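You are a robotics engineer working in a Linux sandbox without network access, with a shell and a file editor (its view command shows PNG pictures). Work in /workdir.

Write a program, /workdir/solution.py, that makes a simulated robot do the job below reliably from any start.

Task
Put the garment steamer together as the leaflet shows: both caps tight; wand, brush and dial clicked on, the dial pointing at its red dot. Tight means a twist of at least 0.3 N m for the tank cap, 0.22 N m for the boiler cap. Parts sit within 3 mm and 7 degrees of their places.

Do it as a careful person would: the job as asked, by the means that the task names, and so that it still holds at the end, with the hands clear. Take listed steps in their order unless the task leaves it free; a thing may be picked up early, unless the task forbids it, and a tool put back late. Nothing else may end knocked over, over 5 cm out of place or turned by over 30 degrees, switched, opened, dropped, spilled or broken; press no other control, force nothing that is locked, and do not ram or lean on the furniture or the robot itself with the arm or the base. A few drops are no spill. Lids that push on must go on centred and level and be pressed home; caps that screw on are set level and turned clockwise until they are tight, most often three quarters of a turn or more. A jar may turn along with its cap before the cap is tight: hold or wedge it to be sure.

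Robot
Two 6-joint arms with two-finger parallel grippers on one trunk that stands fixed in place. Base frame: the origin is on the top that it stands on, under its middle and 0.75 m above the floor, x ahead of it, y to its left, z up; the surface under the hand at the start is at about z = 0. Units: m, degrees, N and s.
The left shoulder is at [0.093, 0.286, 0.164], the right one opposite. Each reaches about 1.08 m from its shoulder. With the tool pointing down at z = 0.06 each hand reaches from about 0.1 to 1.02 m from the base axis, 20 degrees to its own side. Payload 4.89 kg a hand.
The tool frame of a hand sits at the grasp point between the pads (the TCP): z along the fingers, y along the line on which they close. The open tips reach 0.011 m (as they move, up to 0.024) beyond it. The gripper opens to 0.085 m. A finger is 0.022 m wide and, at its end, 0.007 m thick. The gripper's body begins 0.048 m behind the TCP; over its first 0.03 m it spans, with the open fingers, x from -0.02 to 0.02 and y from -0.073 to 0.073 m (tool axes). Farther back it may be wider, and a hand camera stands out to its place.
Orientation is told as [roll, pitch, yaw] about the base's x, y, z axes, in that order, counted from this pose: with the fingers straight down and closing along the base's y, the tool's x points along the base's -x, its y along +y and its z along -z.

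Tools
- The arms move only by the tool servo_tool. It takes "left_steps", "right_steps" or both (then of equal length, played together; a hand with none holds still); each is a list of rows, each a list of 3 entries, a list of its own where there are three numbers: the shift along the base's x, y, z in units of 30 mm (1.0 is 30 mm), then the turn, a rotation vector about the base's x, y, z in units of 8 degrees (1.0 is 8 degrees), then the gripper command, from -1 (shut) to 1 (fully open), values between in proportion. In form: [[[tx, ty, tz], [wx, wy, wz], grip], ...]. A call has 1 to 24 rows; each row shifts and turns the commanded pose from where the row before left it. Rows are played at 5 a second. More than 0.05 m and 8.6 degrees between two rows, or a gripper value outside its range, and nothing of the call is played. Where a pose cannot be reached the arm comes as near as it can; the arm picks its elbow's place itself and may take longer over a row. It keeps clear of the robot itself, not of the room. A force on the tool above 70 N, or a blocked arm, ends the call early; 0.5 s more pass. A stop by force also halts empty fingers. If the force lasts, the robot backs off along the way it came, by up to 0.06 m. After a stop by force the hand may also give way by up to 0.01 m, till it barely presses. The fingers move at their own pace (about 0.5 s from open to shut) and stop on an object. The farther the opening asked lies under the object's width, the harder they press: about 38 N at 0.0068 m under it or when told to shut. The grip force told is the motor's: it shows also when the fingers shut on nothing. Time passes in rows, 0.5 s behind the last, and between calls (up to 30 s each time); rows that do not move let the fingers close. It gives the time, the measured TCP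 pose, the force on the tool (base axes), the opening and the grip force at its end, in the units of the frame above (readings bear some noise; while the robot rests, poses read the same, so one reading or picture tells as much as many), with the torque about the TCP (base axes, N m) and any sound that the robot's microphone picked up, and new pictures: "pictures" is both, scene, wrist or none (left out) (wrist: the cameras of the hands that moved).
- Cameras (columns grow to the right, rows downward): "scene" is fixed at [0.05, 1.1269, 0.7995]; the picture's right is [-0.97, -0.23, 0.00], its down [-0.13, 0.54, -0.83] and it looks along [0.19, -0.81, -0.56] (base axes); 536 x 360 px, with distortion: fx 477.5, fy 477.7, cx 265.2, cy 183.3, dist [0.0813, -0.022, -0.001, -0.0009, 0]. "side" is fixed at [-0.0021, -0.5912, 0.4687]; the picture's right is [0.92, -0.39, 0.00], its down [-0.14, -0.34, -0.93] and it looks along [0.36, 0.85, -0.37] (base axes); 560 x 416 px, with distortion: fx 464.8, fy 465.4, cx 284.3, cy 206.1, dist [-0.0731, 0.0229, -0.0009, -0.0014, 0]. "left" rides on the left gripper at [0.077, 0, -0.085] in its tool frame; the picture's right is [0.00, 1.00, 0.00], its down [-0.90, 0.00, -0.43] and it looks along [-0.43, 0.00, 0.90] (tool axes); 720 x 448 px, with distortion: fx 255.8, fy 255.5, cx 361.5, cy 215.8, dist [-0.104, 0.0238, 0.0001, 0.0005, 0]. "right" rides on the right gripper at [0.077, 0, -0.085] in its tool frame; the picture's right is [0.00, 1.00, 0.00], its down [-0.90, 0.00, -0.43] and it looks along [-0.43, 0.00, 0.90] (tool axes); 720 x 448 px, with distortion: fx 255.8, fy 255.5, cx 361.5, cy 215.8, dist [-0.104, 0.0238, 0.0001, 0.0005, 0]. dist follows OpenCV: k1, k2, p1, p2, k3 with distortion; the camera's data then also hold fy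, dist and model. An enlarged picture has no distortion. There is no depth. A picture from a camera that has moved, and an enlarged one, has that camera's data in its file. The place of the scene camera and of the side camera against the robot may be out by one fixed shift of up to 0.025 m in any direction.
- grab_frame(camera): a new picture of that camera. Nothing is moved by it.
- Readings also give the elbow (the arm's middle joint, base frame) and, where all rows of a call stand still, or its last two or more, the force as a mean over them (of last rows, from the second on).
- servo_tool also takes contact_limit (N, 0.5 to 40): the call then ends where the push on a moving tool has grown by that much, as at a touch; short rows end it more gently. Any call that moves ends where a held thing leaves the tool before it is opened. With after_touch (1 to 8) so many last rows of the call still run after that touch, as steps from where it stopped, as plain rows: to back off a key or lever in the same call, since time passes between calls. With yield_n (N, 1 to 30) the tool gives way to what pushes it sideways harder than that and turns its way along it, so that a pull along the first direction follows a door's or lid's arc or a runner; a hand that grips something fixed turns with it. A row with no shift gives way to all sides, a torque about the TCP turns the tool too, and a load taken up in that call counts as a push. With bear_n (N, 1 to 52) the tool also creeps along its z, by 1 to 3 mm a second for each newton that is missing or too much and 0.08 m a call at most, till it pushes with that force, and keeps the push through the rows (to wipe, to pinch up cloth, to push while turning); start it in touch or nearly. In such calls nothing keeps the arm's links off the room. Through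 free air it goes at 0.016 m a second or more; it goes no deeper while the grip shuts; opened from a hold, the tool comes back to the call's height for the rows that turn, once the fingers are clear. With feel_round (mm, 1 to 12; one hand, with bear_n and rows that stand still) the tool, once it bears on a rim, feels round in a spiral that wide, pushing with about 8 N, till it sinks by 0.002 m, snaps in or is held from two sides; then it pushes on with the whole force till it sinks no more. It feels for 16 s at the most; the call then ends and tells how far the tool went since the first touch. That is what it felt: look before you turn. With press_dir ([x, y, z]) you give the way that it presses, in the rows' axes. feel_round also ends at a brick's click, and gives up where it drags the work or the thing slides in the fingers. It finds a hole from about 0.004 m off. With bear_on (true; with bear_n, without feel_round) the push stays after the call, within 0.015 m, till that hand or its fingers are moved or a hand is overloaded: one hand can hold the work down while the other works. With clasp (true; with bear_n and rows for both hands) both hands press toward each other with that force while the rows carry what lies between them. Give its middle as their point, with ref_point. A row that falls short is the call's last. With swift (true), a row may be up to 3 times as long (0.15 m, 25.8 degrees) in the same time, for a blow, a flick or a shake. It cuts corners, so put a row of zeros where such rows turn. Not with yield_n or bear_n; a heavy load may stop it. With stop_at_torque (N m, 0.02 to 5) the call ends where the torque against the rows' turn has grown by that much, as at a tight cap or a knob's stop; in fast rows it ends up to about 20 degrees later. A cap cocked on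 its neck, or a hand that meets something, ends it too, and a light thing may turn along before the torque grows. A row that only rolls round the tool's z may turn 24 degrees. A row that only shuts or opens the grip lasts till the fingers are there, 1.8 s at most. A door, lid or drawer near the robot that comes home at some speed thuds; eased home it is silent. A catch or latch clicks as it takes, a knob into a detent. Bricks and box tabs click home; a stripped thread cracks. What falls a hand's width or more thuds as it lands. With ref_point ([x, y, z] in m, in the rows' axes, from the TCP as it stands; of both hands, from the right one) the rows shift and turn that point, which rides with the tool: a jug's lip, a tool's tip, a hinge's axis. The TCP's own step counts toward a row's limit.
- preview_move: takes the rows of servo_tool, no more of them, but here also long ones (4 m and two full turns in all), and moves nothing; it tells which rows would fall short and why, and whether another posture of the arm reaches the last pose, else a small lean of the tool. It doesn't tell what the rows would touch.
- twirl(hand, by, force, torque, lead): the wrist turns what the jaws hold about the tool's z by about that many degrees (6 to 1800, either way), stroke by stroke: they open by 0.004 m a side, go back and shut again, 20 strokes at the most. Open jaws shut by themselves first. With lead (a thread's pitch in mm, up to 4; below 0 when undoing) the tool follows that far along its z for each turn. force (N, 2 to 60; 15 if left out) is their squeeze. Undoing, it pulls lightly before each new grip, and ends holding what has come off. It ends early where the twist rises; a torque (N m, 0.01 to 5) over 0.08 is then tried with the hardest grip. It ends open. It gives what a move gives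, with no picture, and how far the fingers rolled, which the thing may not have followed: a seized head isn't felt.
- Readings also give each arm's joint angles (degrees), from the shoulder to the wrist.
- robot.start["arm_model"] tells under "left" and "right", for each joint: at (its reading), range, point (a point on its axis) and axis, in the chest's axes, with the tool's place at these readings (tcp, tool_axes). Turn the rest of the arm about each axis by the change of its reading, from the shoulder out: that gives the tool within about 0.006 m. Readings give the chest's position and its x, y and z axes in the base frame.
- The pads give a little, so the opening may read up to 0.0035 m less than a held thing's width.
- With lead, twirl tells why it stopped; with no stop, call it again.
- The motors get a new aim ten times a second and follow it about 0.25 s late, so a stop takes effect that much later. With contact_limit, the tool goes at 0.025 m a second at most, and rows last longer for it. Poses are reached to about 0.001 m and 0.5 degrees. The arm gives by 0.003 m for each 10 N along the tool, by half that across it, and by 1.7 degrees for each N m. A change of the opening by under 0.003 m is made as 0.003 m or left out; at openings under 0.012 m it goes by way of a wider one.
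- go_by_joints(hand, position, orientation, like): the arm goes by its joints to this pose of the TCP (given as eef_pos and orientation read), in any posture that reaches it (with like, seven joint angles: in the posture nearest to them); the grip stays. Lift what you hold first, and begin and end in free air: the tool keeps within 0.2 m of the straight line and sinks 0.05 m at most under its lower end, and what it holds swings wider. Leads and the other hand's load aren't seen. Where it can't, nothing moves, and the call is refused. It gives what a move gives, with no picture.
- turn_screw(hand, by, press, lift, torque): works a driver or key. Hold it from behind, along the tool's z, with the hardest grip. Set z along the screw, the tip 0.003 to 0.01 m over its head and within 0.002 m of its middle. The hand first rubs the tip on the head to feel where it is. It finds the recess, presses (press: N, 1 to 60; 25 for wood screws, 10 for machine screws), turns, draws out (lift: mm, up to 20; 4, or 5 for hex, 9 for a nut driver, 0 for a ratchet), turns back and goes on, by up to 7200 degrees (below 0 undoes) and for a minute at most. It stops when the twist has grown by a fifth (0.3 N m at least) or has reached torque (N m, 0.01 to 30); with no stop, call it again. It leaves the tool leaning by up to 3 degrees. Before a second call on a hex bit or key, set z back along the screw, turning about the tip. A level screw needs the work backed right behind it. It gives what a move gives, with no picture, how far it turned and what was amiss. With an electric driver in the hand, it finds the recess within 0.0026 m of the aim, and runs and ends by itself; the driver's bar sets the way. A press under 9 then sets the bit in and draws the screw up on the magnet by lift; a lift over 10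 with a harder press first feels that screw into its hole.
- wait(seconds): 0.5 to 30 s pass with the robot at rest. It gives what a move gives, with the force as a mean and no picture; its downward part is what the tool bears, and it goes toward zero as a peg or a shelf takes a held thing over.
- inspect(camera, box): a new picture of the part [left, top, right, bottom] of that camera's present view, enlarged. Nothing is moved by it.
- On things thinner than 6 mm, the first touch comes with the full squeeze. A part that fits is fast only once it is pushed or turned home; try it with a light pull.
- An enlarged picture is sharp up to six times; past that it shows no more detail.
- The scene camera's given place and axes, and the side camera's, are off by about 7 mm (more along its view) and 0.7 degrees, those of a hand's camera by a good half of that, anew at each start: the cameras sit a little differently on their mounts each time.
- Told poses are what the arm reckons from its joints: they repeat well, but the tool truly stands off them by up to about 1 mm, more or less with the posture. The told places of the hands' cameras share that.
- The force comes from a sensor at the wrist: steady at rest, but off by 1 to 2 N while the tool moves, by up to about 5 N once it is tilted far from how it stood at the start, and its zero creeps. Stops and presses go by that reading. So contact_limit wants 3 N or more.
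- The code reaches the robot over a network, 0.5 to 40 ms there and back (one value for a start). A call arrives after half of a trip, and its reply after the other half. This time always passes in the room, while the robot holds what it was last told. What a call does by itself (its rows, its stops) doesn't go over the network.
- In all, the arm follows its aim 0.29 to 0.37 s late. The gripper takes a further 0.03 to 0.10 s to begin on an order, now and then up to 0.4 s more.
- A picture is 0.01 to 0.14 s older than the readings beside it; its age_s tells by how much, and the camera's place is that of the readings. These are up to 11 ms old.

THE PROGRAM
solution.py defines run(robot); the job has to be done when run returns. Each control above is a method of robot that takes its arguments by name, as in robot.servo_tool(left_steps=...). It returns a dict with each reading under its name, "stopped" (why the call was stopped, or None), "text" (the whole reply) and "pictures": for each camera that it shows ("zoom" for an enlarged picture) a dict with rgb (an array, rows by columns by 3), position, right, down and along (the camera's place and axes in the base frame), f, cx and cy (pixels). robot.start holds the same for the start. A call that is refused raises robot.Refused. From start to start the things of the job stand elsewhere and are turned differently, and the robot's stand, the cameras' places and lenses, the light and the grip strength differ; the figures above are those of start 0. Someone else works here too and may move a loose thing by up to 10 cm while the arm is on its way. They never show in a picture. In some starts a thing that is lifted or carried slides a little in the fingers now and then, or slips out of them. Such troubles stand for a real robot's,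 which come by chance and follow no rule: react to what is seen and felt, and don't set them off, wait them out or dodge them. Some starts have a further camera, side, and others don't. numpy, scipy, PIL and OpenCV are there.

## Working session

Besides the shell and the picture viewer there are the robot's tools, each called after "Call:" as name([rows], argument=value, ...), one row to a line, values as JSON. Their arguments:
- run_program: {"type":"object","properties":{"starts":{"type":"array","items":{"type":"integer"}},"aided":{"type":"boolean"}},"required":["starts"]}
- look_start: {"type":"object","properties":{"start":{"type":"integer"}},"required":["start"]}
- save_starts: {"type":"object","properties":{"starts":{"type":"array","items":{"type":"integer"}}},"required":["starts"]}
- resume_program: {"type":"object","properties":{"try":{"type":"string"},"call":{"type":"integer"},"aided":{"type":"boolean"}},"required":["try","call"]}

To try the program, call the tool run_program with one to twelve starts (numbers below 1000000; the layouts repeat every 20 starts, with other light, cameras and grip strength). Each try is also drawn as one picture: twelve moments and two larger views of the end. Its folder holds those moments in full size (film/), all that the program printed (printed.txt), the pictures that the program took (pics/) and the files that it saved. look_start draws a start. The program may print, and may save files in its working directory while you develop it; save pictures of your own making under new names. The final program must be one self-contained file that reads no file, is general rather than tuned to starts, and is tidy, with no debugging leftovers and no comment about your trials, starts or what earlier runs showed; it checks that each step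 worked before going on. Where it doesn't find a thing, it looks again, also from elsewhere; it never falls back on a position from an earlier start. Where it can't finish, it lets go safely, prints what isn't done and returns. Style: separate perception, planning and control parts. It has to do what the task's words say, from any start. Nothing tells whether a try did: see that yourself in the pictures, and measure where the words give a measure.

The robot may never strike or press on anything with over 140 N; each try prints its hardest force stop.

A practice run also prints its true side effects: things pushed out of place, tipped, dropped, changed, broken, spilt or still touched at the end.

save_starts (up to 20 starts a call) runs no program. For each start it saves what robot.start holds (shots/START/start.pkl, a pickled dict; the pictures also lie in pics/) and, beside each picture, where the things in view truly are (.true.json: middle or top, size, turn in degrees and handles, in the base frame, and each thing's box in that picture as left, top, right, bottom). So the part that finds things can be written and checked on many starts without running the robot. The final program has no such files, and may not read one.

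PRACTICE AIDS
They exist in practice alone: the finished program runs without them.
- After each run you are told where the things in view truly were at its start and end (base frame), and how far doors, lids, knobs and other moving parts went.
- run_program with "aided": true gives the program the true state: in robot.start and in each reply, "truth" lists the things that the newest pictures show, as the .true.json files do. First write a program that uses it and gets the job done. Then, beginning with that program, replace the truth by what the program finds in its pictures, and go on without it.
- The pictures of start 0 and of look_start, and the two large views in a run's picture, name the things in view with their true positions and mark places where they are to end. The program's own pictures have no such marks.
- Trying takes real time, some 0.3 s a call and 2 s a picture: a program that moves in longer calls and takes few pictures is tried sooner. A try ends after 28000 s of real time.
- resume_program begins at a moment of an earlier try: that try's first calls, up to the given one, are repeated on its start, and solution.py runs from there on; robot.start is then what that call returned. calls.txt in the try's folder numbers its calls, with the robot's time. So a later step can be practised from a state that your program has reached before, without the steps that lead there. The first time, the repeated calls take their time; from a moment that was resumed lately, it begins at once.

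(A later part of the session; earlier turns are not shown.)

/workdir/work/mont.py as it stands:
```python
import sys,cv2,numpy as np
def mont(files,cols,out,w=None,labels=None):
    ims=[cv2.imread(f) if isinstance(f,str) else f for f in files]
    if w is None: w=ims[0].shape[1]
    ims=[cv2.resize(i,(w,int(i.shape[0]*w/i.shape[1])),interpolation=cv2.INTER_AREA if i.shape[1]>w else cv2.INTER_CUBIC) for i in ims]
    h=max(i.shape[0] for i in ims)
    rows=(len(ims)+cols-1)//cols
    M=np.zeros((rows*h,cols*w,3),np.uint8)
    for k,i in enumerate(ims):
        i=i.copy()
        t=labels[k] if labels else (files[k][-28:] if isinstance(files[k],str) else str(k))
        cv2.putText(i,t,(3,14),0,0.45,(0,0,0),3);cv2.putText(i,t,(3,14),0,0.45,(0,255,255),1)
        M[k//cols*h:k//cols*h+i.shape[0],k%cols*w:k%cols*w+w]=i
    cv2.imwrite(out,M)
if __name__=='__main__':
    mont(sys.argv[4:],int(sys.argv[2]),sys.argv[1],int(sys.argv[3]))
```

Call:
run_program(starts=[107,108,109,110,111,112,113,114,115,116,117,118])

```text
start 107: the program ran to its end; ended at 484 s after 265 calls; force stops 0; side effects: none; picture: runs/034_start107/film.png
truly, at the start (base frame, m): steamer base middle [0.223, 0.058, 0.036], turned -177.0 degrees; limescale trap middle [0.245, 0.278, 0.032], turned -90.0 degrees; seal ring middle [0.223, -0.127, 0.008], turned -91.0 degrees; water tank middle [0.415, 0.25, 0.045], turned -90.0 degrees; filter cartridge middle [0.33, 0.276, 0.039], turned -90.0 degrees; boiler cap middle [0.295, -0.127, 0.022], turned -91.0 degrees; steam dial middle [0.211, 0.232, 0.012], turned -140.0 degrees; tank cap middle [0.285, 0.23, 0.02], turned -90.0 degrees; steam wand middle [0.431, -0.129, 0.072], turned -91.0 degrees; fabric brush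 middle [0.363, -0.128, 0.013], turned -91.0 degrees; front flap middle [0.57, 0.483, 0.295], turned to 0.0 degrees (shut 0.0, open 90.0); front flap middle [0.572, 0.487, 0.211], turned to 0.0 degrees (shut 0.0, open 90.0); front flap middle [0.575, 0.473, 0.379], turned to 0.0 degrees (shut 0.0, open 90.0); steamer leaflet middle [0.69, 0.058, 0.3], turned -90.0 degrees; front flap middle [0.578, 0.49, 0.127], turned to 0.0 degrees (shut 0.0, open 90.0); dust flap middle [0.73, -0.053, 0.132], turned to 0.0 degrees (shut 0.0, open 60.0)
truly, at the end (base frame, m): steamer base middle [0.221, 0.059, 0.036], turned 177.0 degrees; limescale trap middle [0.208, 0.036, 0.06], turned -102.0 degrees; seal ring middle [0.207, 0.037, 0.054], turned -83.0 degrees; water tank middle [0.281, 0.056, 0.091], turned 178.0 degrees; filter cartridge middle [0.282, 0.055, 0.112], turned -94.0 degrees; boiler cap middle [0.206, 0.037, 0.075], turned -40.0 degrees; steam dial middle [0.178, 0.091, 0.059], turned 177.0 degrees; tank cap middle [0.281, 0.056, 0.137], turned -142.0 degrees; steam wand middle [0.146, 0.04, 0.118], turned 177.0 degrees; fabric brush middle [0.147, 0.045, 0.18], turned 177.0 degrees; wand tray middle [0.331, -0.128, 0.011], turned -91.0 degrees; tank tray middle [0.325, 0.25, 0.012], turned -90.0 degrees
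truly, parts that move: front flap turns from 0 (shut) to 90 (open) degrees: 0 at the start, 0 to 0 on the way, 0 at the end; front flap turns from 0 (shut) to 90 (open) degrees: 0 at the start, 0 to 0 on the way, 0 at the end; front flap turns from 0 (shut) to 90 (open) degrees: 0 at the start, 0 to 0 on the way, 0 at the end; front flap turns from 0 (shut) to 90 (open) degrees: 0 at the start, 0 to 0 on the way, 0 at the end; dust flap turns from 0 (shut) to 60 (open) degrees: 0 at the start, 0 to 0 on the way, 0 at the end; front flap turns from 0 (shut) to 90 (open) degrees: 0 at the start, 0 to 0 on the way, 0 at the end; front flap turns from 0 (shut) to 90 (open) degrees: 0 at the start, 0 to 0 on the way, 0 at the end; front flap turns from 0 (shut) to 90 (open) degrees: 0 at the start, 0 to 0 on the way, 0 at the end
484s #265 The steamer is put together.

start 108: the program ran to its end; ended at 405 s after 263 calls; force stops 0; side effects: none; picture: runs/034_start108/film.png
truly, at the start (base frame, m): steamer base middle [0.316, 0.089, 0.036], turned 47.0 degrees; limescale trap middle [0.245, 0.328, 0.032], turned -90.0 degrees; seal ring middle [0.22, -0.104, 0.008], turned -68.0 degrees; water tank middle [0.415, 0.3, 0.045], turned -90.0 degrees; filter cartridge middle [0.33, 0.326, 0.039], turned -90.0 degrees; boiler cap middle [0.293, -0.09, 0.022], turned -90.0 degrees; steam dial middle [0.211, 0.282, 0.012], turned -140.0 degrees; tank cap middle [0.285, 0.28, 0.02], turned -90.0 degrees; steam wand middle [0.429, -0.092, 0.072], turned -90.0 degrees; fabric brush middle [0.36, -0.091, 0.013], turned -90.0 degrees; front flap middle [0.57, 0.533, 0.295], turned to 0.0 degrees (shut 0.0, open 90.0); front flap middle [0.572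, 0.537, 0.211], turned to 0.0 degrees (shut 0.0, open 90.0); front flap middle [0.575, 0.523, 0.379], turned to 0.0 degrees (shut 0.0, open 90.0); steamer leaflet middle [0.69, 0.108, 0.3], turned -90.0 degrees; front flap middle [0.569, 0.506, 0.462], turned to 0.0 degrees (shut 0.0, open 90.0); front flap middle [0.578, 0.54, 0.127], turned to 0.0 degrees (shut 0.0, open 90.0)
truly, at the end (base frame, m): steamer base middle [0.315, 0.09, 0.036], turned 48.0 degrees; limescale trap middle [0.308, 0.115, 0.06], turned -102.0 degrees; seal ring middle [0.309, 0.114, 0.054], turned -31.0 degrees; water tank middle [0.275, 0.045, 0.091], turned 48.0 degrees; filter cartridge middle [0.275, 0.045, 0.112], turned -99.0 degrees; boiler cap middle [0.308, 0.115, 0.075], turned -31.0 degrees; steam dial middle [0.368, 0.103, 0.059], turned 48.0 degrees; tank cap middle [0.417, 0.301, 0.02], turned -53.0 degrees; steam wand middle [0.429, -0.092, 0.072], turned -90.0 degrees; fabric brush middle [0.36, -0.091, 0.013], turned -90.0 degrees; tank tray middle [0.325, 0.3, 0.012], turned -90.0 degrees; front flap middle [0.579, 0.165, 0.127], turned to 0.0 degrees (shut 0.0, open 90.0); front flap middle [0.573, 0.166, 0.043], turned to 0.0 degrees (shut 0.0, open 90.0); bagged navy top middle [0.317, 0.527, 0.032], turned -88.0 degrees; bagged checked shirt middle [0.372, 0.541, 0.013], turned -89.0 degrees; front flap middle [0.578, 0.54, 0.127], turned to 0.0 degrees (shut 0.0, open 90.0)
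truly, parts that move: front flap turns from 0 (shut) to 90 (open) degrees: 0 at the start, 0 to 0 on the way, 0 at the end; front flap turns from 0 (shut) to 90 (open) degrees: 0 at the start, 0 to 0 on the way, 0 at the end; front flap turns from 0 (shut) to 90 (open) degrees: 0 at the start, 0 to 0 on the way, 0 at the end; front flap turns from 0 (shut) to 90 (open) degrees: 0 at the start, 0 to 0 on the way, 0 at the end; front flap turns from 0 (shut) to 90 (open) degrees: 0 at the start, 0 to 0 on the way, 0 at the end; front flap turns from 0 (shut) to 90 (open) degrees: 0 at the start, 0 to 0 on the way, 0 at the end; front flap turns from 0 (shut) to 90 (open) degrees: 0 at the start, 0 to 0 on the way, 0 at the end; front flap turns from 0 (shut) to 90 (open) degrees: 0 at the start, 0 to 0 on the way, 0 at the end
328s #198 tank cap: the water tank is not where it was
340s #209 tank cap: the water tank is not where it was
351s #220 tank cap: the water tank is not where it was
363s #231 tank cap: the water tank is not where it was
375s #242 tank cap: the water tank is not where it was
388s #253 tank cap: the water tank is not where it was
392s #254 Stopped: gave up on the tank cap
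405s #263 Not done: tank cap, wand, brush

start 109: the program ran to its end; ended at 543 s after 292 calls; force stops 0; side effects: none; picture: runs/034_start109/film.png
truly, at the start (base frame, m): steamer base middle [0.309, 0.113, 0.036], turned 19.0 degrees; limescale trap middle [0.245, 0.328, 0.032], turned -90.0 degrees; seal ring middle [0.224, -0.091, 0.008], turned -91.0 degrees; water tank middle [0.415, 0.3, 0.045], turned -90.0 degrees; filter cartridge middle [0.33, 0.326, 0.039], turned -90.0 degrees; boiler cap middle [0.301, -0.109, 0.022], turned 5.0 degrees; steam dial middle [0.211, 0.282, 0.012], turned -140.0 degrees; tank cap middle [0.285, 0.28, 0.02], turned -90.0 degrees; steam wand middle [0.432, -0.095, 0.072], turned -91.0 degrees; fabric brush middle [0.364, -0.094, 0.013], turned -91.0 degrees; steamer leaflet middle [0.69, 0.108, 0.3], turned -90.0 degrees; front flap middle [0.575, 0.523, 0.379], turned to 0.0 degrees (shut 0.0, open 90.0); front flap middle [0.57, 0.533, 0.295], turned to 0.0 degrees (shut 0.0, open 90.0); front flap middle [0.569, 0.506, 0.462], turned to 0.0 degrees (shut 0.0, open 90.0); front flap middle [0.572, 0.537, 0.211], turned to 0.0 degrees (shut 0.0, open 90.0); dust flap middle [0.73, -0.003, 0.132], turned to 0.0 degrees (shut 0.0, open 60.0)
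truly, at the end (base frame, m): steamer base middle [0.309, 0.113, 0.036], turned 17.0 degrees; limescale trap middle [0.316, 0.138, 0.06], turned -106.0 degrees; seal ring middle [0.316, 0.138, 0.054], turned -89.0 degrees; water tank middle [0.251, 0.096, 0.091], turned 18.0 degrees; filter cartridge middle [0.252, 0.096, 0.112], turned -93.0 degrees; boiler cap middle [0.316, 0.138, 0.075], turned -177.0 degrees; steam dial middle [0.361, 0.098, 0.059], turned 17.0 degrees; tank cap middle [0.251, 0.096, 0.137], turned 43.0 degrees; steam wand middle [0.373, 0.156, 0.118], turned 17.0 degrees; fabric brush middle [0.374, 0.152, 0.18], turned 17.0 degrees; front flap middle [0.579, 0.165, 0.127], turned to 0.0 degrees (shut 0.0, open 90.0); front flap middle [0.573, 0.166, 0.043], turned to 0.0 degrees (shut 0.0, open 90.0); steamer leaflet middle [0.69, 0.108, 0.3], turned -90.0 degrees; tank tray middle [0.325, 0.3, 0.012], turned -90.0 degrees; wand tray middle [0.332, -0.093, 0.011], turned -91.0 degrees; mailer box lid middle [0.728, 0.164, 0.166], turned to -0.0 degrees (shut 0.0, open 112.0)
truly, parts that move: front flap turns from 0 (shut) to 90 (open) degrees: 0 at the start, 0 to 0 on the way, 0 at the end; front flap turns from 0 (shut) to 90 (open) degrees: 0 at the start, 0 to 0 on the way, 0 at the end; front flap turns from 0 (shut) to 90 (open) degrees: 0 at the start, 0 to 0 on the way, 0 at the end; front flap turns from 0 (shut) to 90 (open) degrees: 0 at the start, 0 to 0 on the way, 0 at the end; dust flap turns from 0 (shut) to 60 (open) degrees: 0 at the start, 0 to 0 on the way, 0 at the end; front flap turns from 0 (shut) to 90 (open) degrees: 0 at the start, 0 to 0 on the way, 0 at the end; front flap turns from 0 (shut) to 90 (open) degrees: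 0 at the start, 0 to 0 on the way, 0 at the end; front flap turns from 0 (shut) to 90 (open) degrees: 0 at the start, 0 to 0 on the way, 0 at the end
70s #37 limescale trap: stopped in row 6 (right hand): the held thing left the tool; the commanded pose is now the measured one
543s #292 The steamer is put together.

start 110: the program ran to its end; ended at 491 s after 265 calls; force stops 0; side effects: none; picture: runs/034_start110/film.png
truly, at the start (base frame, m): steamer base middle [0.317, 0.093, 0.036], turned -100.0 degrees; limescale trap middle [0.245, 0.328, 0.032], turned -90.0 degrees; seal ring middle [0.217, -0.1, 0.008], turned -90.0 degrees; water tank middle [0.415, 0.3, 0.045], turned -90.0 degrees; filter cartridge middle [0.33, 0.326, 0.039], turned -90.0 degrees; boiler cap middle [0.289, -0.1, 0.022], turned -90.0 degrees; steam dial middle [0.211, 0.282, 0.012], turned -140.0 degrees; tank cap middle [0.285, 0.28, 0.02], turned -90.0 degrees; steam wand middle [0.425, -0.1, 0.072], turned -90.0 degrees; fabric brush middle [0.357, -0.1, 0.013], turned -90.0 degrees; front flap middle [0.57, 0.533, 0.295], turned to 0.0 degrees (shut 0.0, open 90.0); front flap middle [0.572, 0.537, 0.211], turned to 0.0 degrees (shut 0.0, open 90.0); front flap middle [0.575, 0.523, 0.379], turned to 0.0 degrees (shut 0.0, open 90.0); front flap middle [0.578, 0.54, 0.127], turned to 0.0 degrees (shut 0.0, open 90.0); front flap middle [0.569, 0.506, 0.462], turned to 0.0 degrees (shut 0.0, open 90.0); steamer leaflet middle [0.69, 0.108, 0.3], turned -90.0 degrees
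truly, at the end (base frame, m): steamer base middle [0.315, 0.092, 0.036], turned -103.0 degrees; limescale trap middle [0.334, 0.075, 0.06], turned -113.0 degrees; water tank middle [0.328, 0.151, 0.091], turned -102.0 degrees; filter cartridge middle [0.327, 0.151, 0.112], turned -101.0 degrees; boiler cap middle [0.334, 0.074, 0.075], turned 79.0 degrees; steam dial middle [0.276, 0.055, 0.059], turned -103.0 degrees; tank cap middle [0.328, 0.151, 0.137], turned 134.0 degrees; steam wand middle [0.32, 0.015, 0.118], turned -103.0 degrees; fabric brush middle [0.316, 0.016, 0.18], turned -103.0 degrees; wand tray middle [0.325, -0.1, 0.011], turned -90.0 degrees; front flap middle [0.579, 0.165, 0.127], turned to 0.0 degrees (shut 0.0, open 90.0); front flap middle [0.573, 0.166, 0.043], turned to 0.0 degrees (shut 0.0, open 90.0); steamer leaflet middle [0.69, 0.108, 0.3], turned -90.0 degrees; tank tray middle [0.325, 0.3, 0.012], turned -90.0 degrees; bagged grey top middle [0.279, -0.341, 0.033], turned -91.0 degrees; bagged black top middle [0.307, -0.334, 0.014], turned -92.0 degrees
truly, parts that move: front flap turns from 0 (shut) to 90 (open) degrees: 0 at the start, 0 to 0 on the way, 0 at the end; front flap turns from 0 (shut) to 90 (open) degrees: 0 at the start, 0 to 0 on the way, 0 at the end; front flap turns from 0 (shut) to 90 (open) degrees: 0 at the start, 0 to 0 on the way, 0 at the end; front flap turns from 0 (shut) to 90 (open) degrees: 0 at the start, 0 to 0 on the way, 0 at the end; front flap turns from 0 (shut) to 90 (open) degrees: 0 at the start, 0 to 0 on the way, 0 at the end; front flap turns from 0 (shut) to 90 (open) degrees: 0 at the start, 0 to 0 on the way, 0 at the end; front flap turns from 0 (shut) to 90 (open) degrees: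 0 at the start, 0 to 0 on the way, 0 at the end; front flap turns from 0 (shut) to 90 (open) degrees: 0 at the start, 0 to 0 on the way, 0 at the end
491s #265 The steamer is put together.

start 111: the program ran to its end; ended at 484 s after 266 calls; force stops 0; side effects: none; picture: runs/034_start111/film.png
truly, at the start (base frame, m): steamer base middle [0.206, 0.009, 0.036], turned 173.0 degrees; limescale trap middle [0.245, 0.228, 0.032], turned -90.0 degrees; seal ring middle [0.224, -0.187, 0.008], turned -90.0 degrees; water tank middle [0.415, 0.2, 0.045], turned -90.0 degrees; filter cartridge middle [0.33, 0.226, 0.039], turned -90.0 degrees; boiler cap middle [0.296, -0.188, 0.022], turned -90.0 degrees; steam dial middle [0.211, 0.182, 0.012], turned -140.0 degrees; tank cap middle [0.285, 0.18, 0.02], turned -90.0 degrees; steam wand middle [0.432, -0.188, 0.072], turned -90.0 degrees; fabric brush middle [0.364, -0.188, 0.013], turned -90.0 degrees; front flap middle [0.575, 0.423, 0.379], turned to 0.0 degrees (shut 0.0, open 90.0); front flap middle [0.569, 0.406, 0.462], turned to 0.0 degrees (shut 0.0, open 90.0); front flap middle [0.57, 0.433, 0.295], turned to 0.0 degrees (shut 0.0, open 90.0); front flap middle [0.569, 0.398, 0.546], turned to 0.0 degrees (shut 0.0, open 90.0); front flap middle [0.572, 0.437, 0.211], turned to 0.0 degrees (shut 0.0, open 90.0); mailer box middle [0.723, 0.421, 0.377], turned -91.0 degrees
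truly, at the end (base frame, m): steamer base middle [0.205, 0.007, 0.036], turned 169.0 degrees; limescale trap middle [0.188, -0.012, 0.06], turned -101.0 degrees; seal ring middle [0.187, -0.011, 0.054], turned -61.0 degrees; water tank middle [0.264, -0.004, 0.091], turned 170.0 degrees; filter cartridge middle [0.263, -0.004, 0.112], turned -98.0 degrees; boiler cap middle [0.187, -0.012, 0.075], turned -49.0 degrees; steam dial middle [0.166, 0.045, 0.059], turned 168.0 degrees; tank cap middle [0.264, -0.004, 0.137], turned -142.0 degrees; steam wand middle [0.128, -0.001, 0.118], turned 169.0 degrees; fabric brush middle [0.129, 0.004, 0.18], turned 169.0 degrees; tank tray middle [0.325, 0.2, 0.012], turned -90.0 degrees; wand tray middle [0.332, -0.188, 0.011], turned -90.0 degrees
truly, parts that move: front flap turns from 0 (shut) to 90 (open) degrees: 0 at the start, 0 to 0 on the way, 0 at the end; front flap turns from 0 (shut) to 90 (open) degrees: 0 at the start, 0 to 0 on the way, 0 at the end; front flap turns from 0 (shut) to 90 (open) degrees: 0 at the start, 0 to 0 on the way, 0 at the end; front flap turns from 0 (shut) to 90 (open) degrees: 0 at the start, 0 to 0 on the way, 0 at the end; front flap turns from 0 (shut) to 90 (open) degrees: 0 at the start, 0 to 0 on the way, 0 at the end; front flap turns from 0 (shut) to 90 (open) degrees: 0 at the start, 0 to 0 on the way, 0 at the end; front flap turns from 0 (shut) to 90 (open) degrees: 0 at the start, 0 to 0 on the way, 0 at the end; front flap turns from 0 (shut) to 90 (open) degrees: 0 at the start, 0 to 0 on the way, 0 at the end
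484s #266 The steamer is put together.

start 112: the program ran to its end; ended at 483 s after 264 calls; force stops 0; side effects: none; picture: runs/034_start112/film.png
truly, at the start (base frame, m): steamer base middle [0.271, 0.086, 0.036], turned -101.0 degrees; limescale trap middle [0.245, 0.328, 0.032], turned -90.0 degrees; seal ring middle [0.224, -0.112, 0.008], turned -47.0 degrees; water tank middle [0.415, 0.3, 0.045], turned -90.0 degrees; filter cartridge middle [0.33, 0.326, 0.039], turned -90.0 degrees; boiler cap middle [0.289, -0.1, 0.022], turned -90.0 degrees; steam dial middle [0.211, 0.282, 0.012], turned -140.0 degrees; tank cap middle [0.285, 0.28, 0.02], turned -90.0 degrees; steam wand middle [0.425, -0.1, 0.072], turned -90.0 degrees; fabric brush middle [0.357, -0.1, 0.013], turned -90.0 degrees; steamer leaflet middle [0.687, 0.106, 0.3], turned -91.0 degrees; dust flap middle [0.725, -0.006, 0.132], turned to 0.0 degrees (shut 0.0, open 60.0); front flap middle [0.57, 0.533, 0.295], turned to 0.0 degrees (shut 0.0, open 90.0); front flap middle [0.572, 0.537, 0.211], turned to 0.0 degrees (shut 0.0, open 90.0); front flap middle [0.575, 0.523, 0.379], turned to 0.0 degrees (shut 0.0, open 90.0); front flap middle [0.578, 0.165, 0.127], turned to 0.0 degrees (shut 0.0, open 90.0)
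truly, at the end (base frame, m): steamer base middle [0.272, 0.086, 0.036], turned -108.0 degrees; limescale trap middle [0.288, 0.066, 0.06], turned -108.0 degrees; seal ring middle [0.288, 0.066, 0.054], turned -45.0 degrees; water tank middle [0.29, 0.143, 0.091], turned -107.0 degrees; filter cartridge middle [0.291, 0.144, 0.112], turned -97.0 degrees; boiler cap middle [0.288, 0.066, 0.075], turned 85.0 degrees; steam dial middle [0.229, 0.053, 0.059], turned -109.0 degrees; tank cap middle [0.29, 0.143, 0.137], turned 138.0 degrees; steam wand middle [0.269, 0.009, 0.118], turned -109.0 degrees; fabric brush middle [0.265, 0.011, 0.18], turned -109.0 degrees; wand tray middle [0.325, -0.1, 0.011], turned -90.0 degrees; front flap middle [0.578, 0.165, 0.127], turned to 0.0 degrees (shut 0.0, open 90.0); tank tray middle [0.325, 0.3, 0.012], turned -90.0 degrees; front flap middle [0.571, 0.166, 0.043], turned to 0.0 degrees (shut 0.0, open 90.0); steamer leaflet middle [0.687, 0.106, 0.3], turned -91.0 degrees; bagged grey top middle [0.279, -0.341, 0.033], turned -91.0 degrees
truly, parts that move: dust flap turns from 0 (shut) to 60 (open) degrees: 0 at the start, 0 to 0 on the way, 0 at the end; front flap turns from 0 (shut) to 90 (open) degrees: 0 at the start, 0 to 0 on the way, 0 at the end; front flap turns from 0 (shut) to 90 (open) degrees: 0 at the start, 0 to 0 on the way, 0 at the end; front flap turns from 0 (shut) to 90 (open) degrees: 0 at the start, 0 to 0 on the way, 0 at the end; front flap turns from 0 (shut) to 90 (open) degrees: 0 at the start, 0 to 0 on the way, 0 at the end; front flap turns from 0 (shut) to 90 (open) degrees: 0 at the start, 0 to 0 on the way, 0 at the end; front flap turns from 0 (shut) to 90 (open) degrees: 0 at the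 start, 0 to 0 on the way, 0 at the end; front flap turns from 0 (shut) to 90 (open) degrees: 0 at the start, 0 to 0 on the way, 0 at the end
483s #264 The steamer is put together.

start 113: the program ran to its end; ended at 484 s after 266 calls; force stops 0; side effects: none; picture: runs/034_start113/film.png
truly, at the start (base frame, m): steamer base middle [0.195, 0.083, 0.036], turned 173.0 degrees; limescale trap middle [0.245, 0.328, 0.032], turned -90.0 degrees; seal ring middle [0.217, -0.067, 0.008], turned -87.0 degrees; water tank middle [0.415, 0.3, 0.045], turned -90.0 degrees; filter cartridge middle [0.33, 0.326, 0.039], turned -90.0 degrees; boiler cap middle [0.289, -0.062, 0.022], turned -87.0 degrees; steam dial middle [0.211, 0.282, 0.012], turned -140.0 degrees; tank cap middle [0.285, 0.28, 0.02], turned -90.0 degrees; steam wand middle [0.425, -0.054, 0.072], turned -87.0 degrees; fabric brush middle [0.356, -0.058, 0.013], turned -87.0 degrees; front flap middle [0.57, 0.533, 0.295], turned to 0.0 degrees (shut 0.0, open 90.0); front flap middle [0.572, 0.537, 0.211], turned to 0.0 degrees (shut 0.0, open 90.0); front flap middle [0.575, 0.523, 0.379], turned to 0.0 degrees (shut 0.0, open 90.0); front flap middle [0.578, 0.54, 0.127], turned to 0.0 degrees (shut 0.0, open 90.0); front flap middle [0.569, 0.506, 0.462], turned to 0.0 degrees (shut 0.0, open 90.0); front flap middle [0.579, 0.165, 0.127], turned to 0.0 degrees (shut 0.0, open 90.0)
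truly, at the end (base frame, m): steamer base middle [0.194, 0.082, 0.036], turned 168.0 degrees; limescale trap middle [0.175, 0.063, 0.06], turned -102.0 degrees; seal ring middle [0.176, 0.063, 0.054], turned -88.0 degrees; water tank middle [0.253, 0.069, 0.091], turned 169.0 degrees; filter cartridge middle [0.253, 0.068, 0.112], turned -100.0 degrees; boiler cap middle [0.176, 0.063, 0.075], turned -47.0 degrees; steam dial middle [0.156, 0.12, 0.059], turned 168.0 degrees; tank cap middle [0.253, 0.069, 0.137], turned -135.0 degrees; steam wand middle [0.117, 0.076, 0.118], turned 167.0 degrees; fabric brush middle [0.118, 0.08, 0.18], turned 168.0 degrees; wand tray middle [0.325, -0.06, 0.011], turned -87.0 degrees; tank tray middle [0.325, 0.3, 0.012], turned -90.0 degrees
truly, parts that move: front flap turns from 0 (shut) to 90 (open) degrees: 0 at the start, 0 to 0 on the way, 0 at the end; front flap turns from 0 (shut) to 90 (open) degrees: 0 at the start, 0 to 0 on the way, 0 at the end; front flap turns from 0 (shut) to 90 (open) degrees: 0 at the start, 0 to 0 on the way, 0 at the end; front flap turns from 0 (shut) to 90 (open) degrees: 0 at the start, 0 to 0 on the way, 0 at the end; front flap turns from 0 (shut) to 90 (open) degrees: 0 at the start, 0 to 0 on the way, 0 at the end; front flap turns from 0 (shut) to 90 (open) degrees: 0 at the start, 0 to 0 on the way, 0 at the end; front flap turns from 0 (shut) to 90 (open) degrees: 0 at the start, 0 to 0 on the way, 0 at the end; front flap turns from 0 (shut) to 90 (open) degrees: 0 at the start, 0 to 0 on the way, 0 at the end
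484s #266 The steamer is put together.

start 114: the program ran to its end; ended at 477 s after 264 calls; force stops 0; side effects: none; picture: runs/034_start114/film.png
truly, at the start (base frame, m): steamer base middle [0.259, 0.1, 0.036], turned 74.0 degrees; limescale trap middle [0.245, 0.328, 0.032], turned -90.0 degrees; seal ring middle [0.227, -0.09, 0.008], turned -89.0 degrees; water tank middle [0.415, 0.3, 0.045], turned -90.0 degrees; filter cartridge middle [0.33, 0.326, 0.039], turned -90.0 degrees; boiler cap middle [0.299, -0.089, 0.022], turned -89.0 degrees; steam dial middle [0.211, 0.282, 0.012], turned -140.0 degrees; tank cap middle [0.285, 0.28, 0.02], turned -90.0 degrees; steam wand middle [0.435, -0.087, 0.072], turned -89.0 degrees; fabric brush middle [0.367, -0.088, 0.013], turned -89.0 degrees; front flap middle [0.57, 0.533, 0.295], turned to 0.0 degrees (shut 0.0, open 90.0); front flap middle [0.575, 0.523, 0.379], turned to 0.0 degrees (shut 0.0, open 90.0); front flap middle [0.572, 0.537, 0.211], turned to 0.0 degrees (shut 0.0, open 90.0); steamer leaflet middle [0.69, 0.108, 0.3], turned -90.0 degrees; front flap middle [0.569, 0.506, 0.462], turned to 0.0 degrees (shut 0.0, open 90.0); front flap middle [0.578, 0.54, 0.127], turned to 0.0 degrees (shut 0.0, open 90.0)
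truly, at the end (base frame, m): steamer base middle [0.258, 0.099, 0.036], turned 72.0 degrees; limescale trap middle [0.241, 0.12, 0.06], turned -97.0 degrees; seal ring middle [0.242, 0.119, 0.054], turned -38.0 degrees; water tank middle [0.239, 0.042, 0.091], turned 73.0 degrees; filter cartridge middle [0.238, 0.041, 0.112], turned -95.0 degrees; boiler cap middle [0.241, 0.12, 0.075], turned -28.0 degrees; steam dial middle [0.3, 0.133, 0.059], turned 73.0 degrees; tank cap middle [0.239, 0.042, 0.137], turned -52.0 degrees; steam wand middle [0.259, 0.177, 0.118], turned 72.0 degrees; fabric brush middle [0.263, 0.175, 0.18], turned 72.0 degrees; tank tray middle [0.325, 0.3, 0.012], turned -90.0 degrees; front flap middle [0.579, 0.165, 0.127], turned to 0.0 degrees (shut 0.0, open 90.0); front flap middle [0.573, 0.166, 0.043], turned to 0.0 degrees (shut 0.0, open 90.0); wand tray middle [0.335, -0.088, 0.011], turned -89.0 degrees; steamer leaflet middle [0.69, 0.108, 0.3], turned -90.0 degrees; bagged navy top middle [0.317, 0.527, 0.032], turned -88.0 degrees
truly, parts that move: front flap turns from 0 (shut) to 90 (open) degrees: 0 at the start, 0 to 0 on the way, 0 at the end; front flap turns from 0 (shut) to 90 (open) degrees: 0 at the start, 0 to 0 on the way, 0 at the end; front flap turns from 0 (shut) to 90 (open) degrees: 0 at the start, 0 to 0 on the way, 0 at the end; front flap turns from 0 (shut) to 90 (open) degrees: 0 at the start, 0 to 0 on the way, 0 at the end; front flap turns from 0 (shut) to 90 (open) degrees: 0 at the start, 0 to 0 on the way, 0 at the end; front flap turns from 0 (shut) to 90 (open) degrees: 0 at the start, 0 to 0 on the way, 0 at the end; front flap turns from 0 (shut) to 90 (open) degrees: 0 at the start, 0 to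 0 on the way, 0 at the end; dust flap turns from 0 (shut) to 60 (open) degrees: 0 at the start, 0 to 0 on the way, 0 at the end
477s #264 The steamer is put together.

start 115: the program ran to its end; ended at 565 s after 299 calls; force stops 0; side effects: none; picture: runs/034_start115/film.png
truly, at the start (base frame, m): steamer base middle [0.273, 0.082, 0.036], turned -167.0 degrees; limescale trap middle [0.245, 0.328, 0.032], turned -90.0 degrees; seal ring middle [0.221, -0.087, 0.008], turned -89.0 degrees; water tank middle [0.415, 0.3, 0.045], turned -90.0 degrees; filter cartridge middle [0.33, 0.326, 0.039], turned -90.0 degrees; boiler cap middle [0.288, -0.098, 0.022], turned 6.0 degrees; steam dial middle [0.211, 0.282, 0.012], turned -140.0 degrees; tank cap middle [0.285, 0.28, 0.02], turned -90.0 degrees; steam wand middle [0.429, -0.082, 0.072], turned -89.0 degrees; fabric brush middle [0.361, -0.084, 0.013], turned -89.0 degrees; front flap middle [0.57, 0.533, 0.295], turned to 0.0 degrees (shut 0.0, open 90.0); front flap middle [0.575, 0.523, 0.379], turned to 0.0 degrees (shut 0.0, open 90.0); front flap middle [0.572, 0.537, 0.211], turned to 0.0 degrees (shut 0.0, open 90.0); front flap middle [0.569, 0.506, 0.462], turned to 0.0 degrees (shut 0.0, open 90.0); front flap middle [0.578, 0.54, 0.127], turned to 0.0 degrees (shut 0.0, open 90.0); steamer leaflet middle [0.69, 0.108, 0.3], turned -90.0 degrees
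truly, at the end (base frame, m): steamer base middle [0.273, 0.079, 0.036], turned -172.0 degrees; limescale trap middle [0.262, 0.056, 0.06], turned -120.0 degrees; seal ring middle [0.261, 0.055, 0.054], turned -82.0 degrees; water tank middle [0.332, 0.088, 0.091], turned -171.0 degrees; filter cartridge middle [0.331, 0.088, 0.112], turned -100.0 degrees; boiler cap middle [0.262, 0.056, 0.075], turned -174.0 degrees; steam dial middle [0.224, 0.103, 0.059], turned -172.0 degrees; tank cap middle [0.332, 0.088, 0.137], turned -150.0 degrees; steam wand middle [0.202, 0.048, 0.118], turned -172.0 degrees; fabric brush middle [0.202, 0.052, 0.18], turned -173.0 degrees; wand tray middle [0.329, -0.085, 0.011], turned -89.0 degrees; tank tray middle [0.325, 0.3, 0.012], turned -90.0 degrees; front flap middle [0.579, 0.165, 0.127], turned to 0.0 degrees (shut 0.0, open 90.0)
truly, parts that move: front flap turns from 0 (shut) to 90 (open) degrees: 0 at the start, 0 to 0 on the way, 0 at the end; front flap turns from 0 (shut) to 90 (open) degrees: 0 at the start, 0 to 0 on the way, 0 at the end; front flap turns from 0 (shut) to 90 (open) degrees: 0 at the start, 0 to 0 on the way, 0 at the end; front flap turns from 0 (shut) to 90 (open) degrees: 0 at the start, 0 to 0 on the way, 0 at the end; front flap turns from 0 (shut) to 90 (open) degrees: 0 at the start, 0 to 0 on the way, 0 at the end; mailer box lid turns from 0 (shut) to 112 (open) degrees: -0 at the start, -0 to -0 on the way, -0 at the end; front flap turns from 0 (shut) to 90 (open) degrees: 0 at the start, 0 to 0 on the way, 0 at the end; front flap turns from 0 (shut) to 90 (open) degrees: 0 at the start, 0 to 0 on the way, 0 at the end
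70s #37 limescale trap: stopped in row 6 (right hand): the held thing left the tool; the commanded pose is now the measured one
565s #299 The steamer is put together.

start 116: the program ran to its end; ended at 471 s after 263 calls; force stops 0; side effects: none; picture: runs/034_start116/film.png
truly, at the start (base frame, m): steamer base middle [0.234, 0.106, 0.036], turned -76.0 degrees; limescale trap middle [0.245, 0.328, 0.032], turned -90.0 degrees; seal ring middle [0.217, -0.1, 0.008], turned -90.0 degrees; water tank middle [0.415, 0.3, 0.045], turned -90.0 degrees; filter cartridge middle [0.33, 0.326, 0.039], turned -90.0 degrees; boiler cap middle [0.289, -0.1, 0.022], turned -90.0 degrees; steam dial middle [0.211, 0.282, 0.012], turned -140.0 degrees; tank cap middle [0.285, 0.28, 0.02], turned -90.0 degrees; steam wand middle [0.425, -0.1, 0.072], turned -90.0 degrees; fabric brush middle [0.357, -0.1, 0.013], turned -90.0 degrees; front flap middle [0.57, 0.533, 0.295], turned to 0.0 degrees (shut 0.0, open 90.0); front flap middle [0.572, 0.537, 0.211], turned to 0.0 degrees (shut 0.0, open 90.0); front flap middle [0.575, 0.523, 0.379], turned to 0.0 degrees (shut 0.0, open 90.0); front flap middle [0.578, 0.54, 0.127], turned to 0.0 degrees (shut 0.0, open 90.0); front flap middle [0.569, 0.506, 0.462], turned to 0.0 degrees (shut 0.0, open 90.0); mailer box middle [0.718, 0.533, 0.294], turned -90.0 degrees
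truly, at the end (base frame, m): steamer base middle [0.234, 0.104, 0.036], turned -78.0 degrees; limescale trap middle [0.258, 0.095, 0.06], turned -98.0 degrees; seal ring middle [0.258, 0.095, 0.054], turned -118.0 degrees; water tank middle [0.221, 0.163, 0.091], turned -77.0 degrees; filter cartridge middle [0.22, 0.163, 0.112], turned -86.0 degrees; boiler cap middle [0.258, 0.095, 0.075], turned -63.0 degrees; steam dial middle [0.213, 0.054, 0.059], turned -78.0 degrees; tank cap middle [0.221, 0.163, 0.137], turned -131.0 degrees; steam wand middle [0.27, 0.037, 0.118], turned -78.0 degrees; fabric brush middle [0.266, 0.036, 0.18], turned -78.0 degrees; wand tray middle [0.325, -0.1, 0.011], turned -90.0 degrees; front flap middle [0.572, 0.164, 0.127], turned to 0.0 degrees (shut 0.0, open 90.0); tank tray middle [0.325, 0.3, 0.012], turned -90.0 degrees; front flap middle [0.565, 0.166, 0.043], turned to 0.0 degrees (shut 0.0, open 90.0); steamer leaflet middle [0.682, 0.107, 0.3], turned -90.0 degrees
truly, parts that move: front flap turns from 0 (shut) to 90 (open) degrees: 0 at the start, 0 to 0 on the way, 0 at the end; front flap turns from 0 (shut) to 90 (open) degrees: 0 at the start, 0 to 0 on the way, 0 at the end; front flap turns from 0 (shut) to 90 (open) degrees: 0 at the start, 0 to 0 on the way, 0 at the end; front flap turns from 0 (shut) to 90 (open) degrees: 0 at the start, 0 to 0 on the way, 0 at the end; front flap turns from 0 (shut) to 90 (open) degrees: 0 at the start, 0 to 0 on the way, 0 at the end; front flap turns from 0 (shut) to 90 (open) degrees: 0 at the start, 0 to 0 on the way, 0 at the end; front flap turns from 0 (shut) to 90 (open) degrees: 0 at the start, 0 to 0 on the way, 0 at the end; mailer box lid turns from 0 (shut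) to 112 (open) degrees: -0 at the start, -0 to -0 on the way, -0 at the end
471s #263 The steamer is put together.

start 117: the program ran to its end; ended at 540 s after 285 calls; force stops 0; side effects: none; picture: runs/034_start117/film.png
truly, at the start (base frame, m): steamer base middle [0.263, 0.032, 0.036], turned 173.0 degrees; limescale trap middle [0.245, 0.278, 0.032], turned -90.0 degrees; seal ring middle [0.224, -0.135, 0.008], turned -90.0 degrees; water tank middle [0.415, 0.25, 0.045], turned -90.0 degrees; filter cartridge middle [0.33, 0.276, 0.039], turned -90.0 degrees; boiler cap middle [0.296, -0.135, 0.022], turned -90.0 degrees; steam dial middle [0.211, 0.232, 0.012], turned -140.0 degrees; tank cap middle [0.285, 0.23, 0.02], turned -90.0 degrees; steam wand middle [0.432, -0.134, 0.072], turned -90.0 degrees; fabric brush middle [0.364, -0.135, 0.013], turned -90.0 degrees; front flap middle [0.575, 0.473, 0.379], turned to 0.0 degrees (shut 0.0, open 90.0); front flap middle [0.569, 0.456, 0.462], turned to 0.0 degrees (shut 0.0, open 90.0); steamer leaflet middle [0.681, 0.056, 0.3], turned -90.0 degrees; front flap middle [0.57, 0.483, 0.295], turned to 0.0 degrees (shut 0.0, open 90.0); front flap middle [0.569, 0.448, 0.546], turned to 0.0 degrees (shut 0.0, open 90.0); dust flap middle [0.722, -0.055, 0.132], turned to 0.0 degrees (shut 0.0, open 60.0)
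truly, at the end (base frame, m): steamer base middle [0.261, 0.031, 0.036], turned 172.0 degrees; limescale trap middle [0.245, 0.011, 0.06], turned -108.0 degrees; seal ring middle [0.245, 0.011, 0.054], turned -77.0 degrees; water tank middle [0.321, 0.023, 0.091], turned 174.0 degrees; filter cartridge middle [0.321, 0.024, 0.112], turned -106.0 degrees; boiler cap middle [0.245, 0.011, 0.075], turned 104.0 degrees; steam dial middle [0.221, 0.067, 0.059], turned 172.0 degrees; tank cap middle [0.321, 0.023, 0.137], turned -153.0 degrees; steam wand middle [0.185, 0.019, 0.118], turned 172.0 degrees; fabric brush middle [0.186, 0.023, 0.18], turned 172.0 degrees; wand tray middle [0.332, -0.135, 0.011], turned -90.0 degrees; tank tray middle [0.325, 0.25, 0.012], turned -90.0 degrees; front flap middle [0.57, 0.112, 0.127], turned to 0.0 degrees (shut 0.0, open 90.0)
truly, parts that move: front flap turns from 0 (shut) to 90 (open) degrees: 0 at the start, 0 to 0 on the way, 0 at the end; front flap turns from 0 (shut) to 90 (open) degrees: 0 at the start, 0 to 0 on the way, 0 at the end; front flap turns from 0 (shut) to 90 (open) degrees: 0 at the start, 0 to 0 on the way, 0 at the end; front flap turns from 0 (shut) to 90 (open) degrees: 0 at the start, 0 to 0 on the way, 0 at the end; dust flap turns from 0 (shut) to 60 (open) degrees: 0 at the start, 0 to 0 on the way, 0 at the end; front flap turns from 0 (shut) to 90 (open) degrees: 0 at the start, 0 to 0 on the way, 0 at the end; front flap turns from 0 (shut) to 90 (open) degrees: 0 at the start, 0 to 0 on the way, 0 at the end; front flap turns from 0 (shut) to 90 (open) degrees: 0 at the start, 0 to 0 on the way, 0 at the end
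124s #84 boiler cap: it has moved
540s #285 The steamer is put together.

start 118: the program ran to its end; ended at 208 s after 154 calls; force stops 0; side effects: none; picture: runs/034_start118/film.png
truly, at the start (base frame, m): steamer base middle [0.311, 0.165, 0.036], turned -172.0 degrees; limescale trap middle [0.245, 0.328, 0.032], turned -90.0 degrees; seal ring middle [0.279, -0.052, 0.009], turned -30.0 degrees; water tank middle [0.415, 0.3, 0.045], turned -90.0 degrees; filter cartridge middle [0.33, 0.326, 0.039], turned -90.0 degrees; boiler cap middle [0.288, -0.12, 0.022], turned 0.0 degrees; steam dial middle [0.211, 0.282, 0.012], turned -140.0 degrees; tank cap middle [0.285, 0.28, 0.02], turned -90.0 degrees; steam wand middle [0.425, -0.1, 0.072], turned -90.0 degrees; fabric brush middle [0.357, -0.1, 0.013], turned -90.0 degrees; front flap middle [0.57, 0.533, 0.295], turned to 0.0 degrees (shut 0.0, open 90.0); front flap middle [0.572, 0.537, 0.211], turned to 0.0 degrees (shut 0.0, open 90.0); front flap middle [0.575, 0.523, 0.379], turned to 0.0 degrees (shut 0.0, open 90.0); front flap middle [0.578, 0.54, 0.127], turned to 0.0 degrees (shut 0.0, open 90.0); front flap middle [0.569, 0.506, 0.462], turned to 0.0 degrees (shut 0.0, open 90.0); steamer leaflet middle [0.69, 0.108, 0.3], turned -90.0 degrees
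truly, at the end (base frame, m): steamer base middle [0.311, 0.165, 0.036], turned -172.0 degrees; limescale trap middle [0.3, 0.141, 0.06], turned -102.0 degrees; seal ring middle [0.278, -0.057, 0.009], turned -29.0 degrees; water tank middle [0.415, 0.3, 0.045], turned -90.0 degrees; filter cartridge middle [0.33, 0.326, 0.039], turned -90.0 degrees; boiler cap middle [0.291, -0.129, 0.022], turned 1.0 degrees; steam dial middle [0.211, 0.282, 0.012], turned -140.0 degrees; tank cap middle [0.285, 0.28, 0.02], turned -90.0 degrees; steam wand middle [0.425, -0.104, 0.072], turned -89.0 degrees; fabric brush middle [0.359, -0.106, 0.013], turned -91.0 degrees; wand tray middle [0.324, -0.105, 0.011], turned -89.0 degrees; bagged black top middle [0.307, -0.334, 0.014], turned -92.0 degrees; bagged grey top middle [0.279, -0.341, 0.033], turned -91.0 degrees; bagged light blue top middle [0.279, -0.372, 0.048], turned -88.0 degrees; bagged rainbow top middle [0.335, -0.412, 0.065], turned -93.0 degrees; front flap middle [0.579, 0.165, 0.127], turned to 0.0 degrees (shut 0.0, open 90.0)
truly, parts that move: front flap turns from 0 (shut) to 90 (open) degrees: 0 at the start, 0 to 0 on the way, 0 at the end; front flap turns from 0 (shut) to 90 (open) degrees: 0 at the start, 0 to 0 on the way, 0 at the end; front flap turns from 0 (shut) to 90 (open) degrees: 0 at the start, 0 to 0 on the way, 0 at the end; front flap turns from 0 (shut) to 90 (open) degrees: 0 at the start, 0 to 0 on the way, 0 at the end; front flap turns from 0 (shut) to 90 (open) degrees: 0 at the start, 0 to 0 on the way, 0 at the end; front flap turns from 0 (shut) to 90 (open) degrees: 0 at the start, 0 to 0 on the way, 0 at the end; front flap turns from 0 (shut) to 90 (open) degrees: 0 at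 the start, 0 to 0 on the way, 0 at the end; mailer box lid turns from 0 (shut) to 112 (open) degrees: -0 at the start, -0 to -0 on the way, -0 at the end
108s #67 seal ring: it is stuck fast where it lies
129s #84 seal ring: it is stuck fast where it lies
148s #101 seal ring: it is stuck fast where it lies
168s #118 seal ring: it is stuck fast where it lies
186s #135 seal ring: it is stuck fast where it lies
204s #152 seal ring: it is stuck fast where it lies
207s #153 Stopped: gave up on the seal ring
208s #154 Not done: seal ring, boiler cap, dial, water tank, filter, tank cap, wand, brush
```

```bash
cd /workdir; grep -v "    \. " runs/034_start108/log.txt | cut -c1-160 | sed -n '/filter: fitted/,$p' | head -16; grep -h " host " runs/034_start108/log.txt | cut -c1-120 | head -16
```

```text
 307.7 #179 >>> filter: fitted
 311.4 #182 confirm tank cap True (284.4 279.5 4.0 yaw -0.4 tilt 0.0) [0.87] o51  
 314.5 #186 confirm tank cap True (284.4 279.6 3.7 yaw -0.5 tilt 0.0) [0.86, 0.82] o52  
 324.4 #193 load tank cap 0.81 moved [-0.3, 0.1, 0.0] rot [0.0, -0.0, 0.0] depth 19.5 (213.0 -2.5 159.1 yaw 37.6 tilt 0.4) o53 
 324.4 #193 host water tank True (274.9 44.7 49.7 yaw 48.0 tilt 0.0) [0.84] o54 
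 327.8 #197 load tank cap 0.8 moved [0.0, -0.1, -0.0] rot [-0.0, -0.0, 0.0] depth 19.5 (275.3 44.5 156.7 yaw 38.1 tilt 0.4) o55 
 327.8 #198 host water tank False (274.9 44.7 49.7 yaw 48.0 tilt 0.0) [0.84, 0.05] o56 
 327.8 #198 >>> tank cap: the water tank is not where it was
 336.2 #204 load tank cap 0.8 moved [-0.2, 0.0, -0.0] rot [-0.0, -0.0, -0.0] depth 19.5 (213.6 -3.9 158.8 yaw 38.1 tilt 0.3) o57 
 336.2 #204 host water tank True (274.8 44.9 49.7 yaw 48.0 tilt 0.0) [0.84] o58 
 339.6 #208 load tank cap 0.77 moved [-0.1, 0.0, 0.0] rot [0.0, 0.0, 0.0] depth 19.5 (274.6 44.4 157.4 yaw 38.1 tilt 0.2) o59 
 339.6 #209 host water tank False (274.8 44.9 49.7 yaw 48.0 tilt 0.0) [0.84, 0.04] o60 
 339.6 #209 >>> tank cap: the water tank is not where it was
 348.0 #215 load tank cap 0.81 moved [0.3, -0.2, 0.0] rot [-0.0, -0.0, 0.0] depth 19.5 (213.6 -2.9 158.6 yaw 38.1 tilt 0.4) o61 
 348.0 #215 host water tank True (274.7 44.8 49.7 yaw 48.0 tilt 0.0) [0.83] o62 
 351.3 #219 load tank cap 0.79 moved [-0.1, -0.0, -0.0] rot [0.0, -0.0, 0.0] depth 19.5 (274.8 44.2 157.1 yaw 38.1 tilt 0.3) o63 
  73.1 #41 host base True (315.7 88.9 0.3 yaw 47.1 tilt 0.0) [0.74] o5 
  76.4 #45 host base True (315.8 89.0 0.2 yaw 47.2 tilt 0.0) [0.74, 0.73] o7 
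  84.9 #50 host base True (315.6 89.0 0.4 yaw 47.2 tilt 0.0) [0.77] o8 
 104.5 #68 host base True (315.8 89.1 -0.0 yaw 47.1 tilt 0.0) [0.87] o13 
 107.3 #72 host base True (315.8 89.0 0.1 yaw 47.1 tilt 0.0) [0.86, 0.81] o15 
 114.9 #77 host base True (315.7 89.1 0.2 yaw 47.2 tilt 0.0) [0.82] o16 
 130.7 #91 host base True (315.7 89.0 -0.2 yaw 47.2 tilt 0.0) [0.86] o21 
 134.3 #96 host base True (315.8 88.9 -0.1 yaw 47.1 tilt 0.0) [0.86, 0.83] o23 
 217.9 #103 host base True (314.6 89.6 0.1 yaw 47.7 tilt 0.0) [0.85] o24 
 238.9 #118 host base True (314.6 89.6 0.2 yaw 47.7 tilt 0.0) [0.74] o29 
 241.4 #122 host base True (314.7 89.6 0.3 yaw 47.7 tilt 0.0) [0.74, 0.95] o31 
 248.8 #128 host base True (314.8 89.8 0.3 yaw 47.7 tilt 0.0) [0.95] o32 
 269.3 #146 host base True (314.6 89.3 0.4 yaw 47.7 tilt 0.0) [0.78] o38 
 272.2 #150 host base True (314.5 89.3 0.5 yaw 47.7 tilt 0.0) [0.78, 0.82] o40 
 279.2 #155 host base True (314.7 89.4 0.2 yaw 47.6 tilt 0.0) [0.85] o41 
 294.8 #169 host water tank True (274.6 44.9 49.8 yaw 48.1 tilt 0.0) [0.87] o46 
```

```bash
cd /workdir; python3 work/mont.py work/m.png 2 640 runs/034_start108/o054* runs/034_start108/o055* runs/034_start108/o056* runs/034_start114/o056*; grep -h " host water tank" runs/034_start*/log.txt | grep ", " | cut -c1-110 | awk 'NR%2==0' | head -14
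```

```text
 342.1 #199 host water tank True (282.5 57.2 49.6 yaw -178.5 tilt 0.0) [0.8, 0.75] o56 
 299.1 #174 host water tank True (274.6 44.9 49.7 yaw 48.0 tilt 0.0) [0.87, 0.8] o48 
 339.6 #209 host water tank False (274.8 44.9 49.7 yaw 48.0 tilt 0.0) [0.84, 0.04] o60 
 363.2 #231 host water tank False (274.9 44.7 49.8 yaw 48.0 tilt 0.0) [0.83, 0.06] o68 
 387.6 #253 host water tank False (274.8 44.7 49.7 yaw 48.0 tilt 0.0) [0.84, 0.06] o76 
 401.8 #224 host water tank True (252.3 94.6 50.0 yaw 18.1 tilt 0.0) [0.8, 0.35] o59 
 347.1 #199 host water tank True (327.7 151.8 50.2 yaw -101.3 tilt 0.0) [0.7, 0.74] o56 
 344.9 #201 host water tank True (263.8 -3.7 49.4 yaw 171.0 tilt 0.0) [0.81, 0.75] o56 
 349.6 #199 host water tank True (289.4 144.5 50.4 yaw -108.2 tilt 0.0) [0.71, 0.61] o56 
 342.8 #201 host water tank True (252.9 70.2 49.8 yaw 169.7 tilt 0.0) [0.78, 0.76] o56 
 333.9 #199 host water tank True (240.3 43.1 49.9 yaw 73.9 tilt 0.0) [0.81, 0.78] o56 
 417.9 #232 host water tank True (332.7 88.7 49.8 yaw -171.4 tilt 0.0) [0.71, 0.58] o59 
 340.2 #198 host water tank True (219.7 162.6 49.8 yaw -77.0 tilt 0.0) [0.75, 0.71] o56 
 392.3 #218 host water tank True (321.2 23.9 49.5 yaw 173.1 tilt 0.0) [0.74, 0.68] o59 
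```

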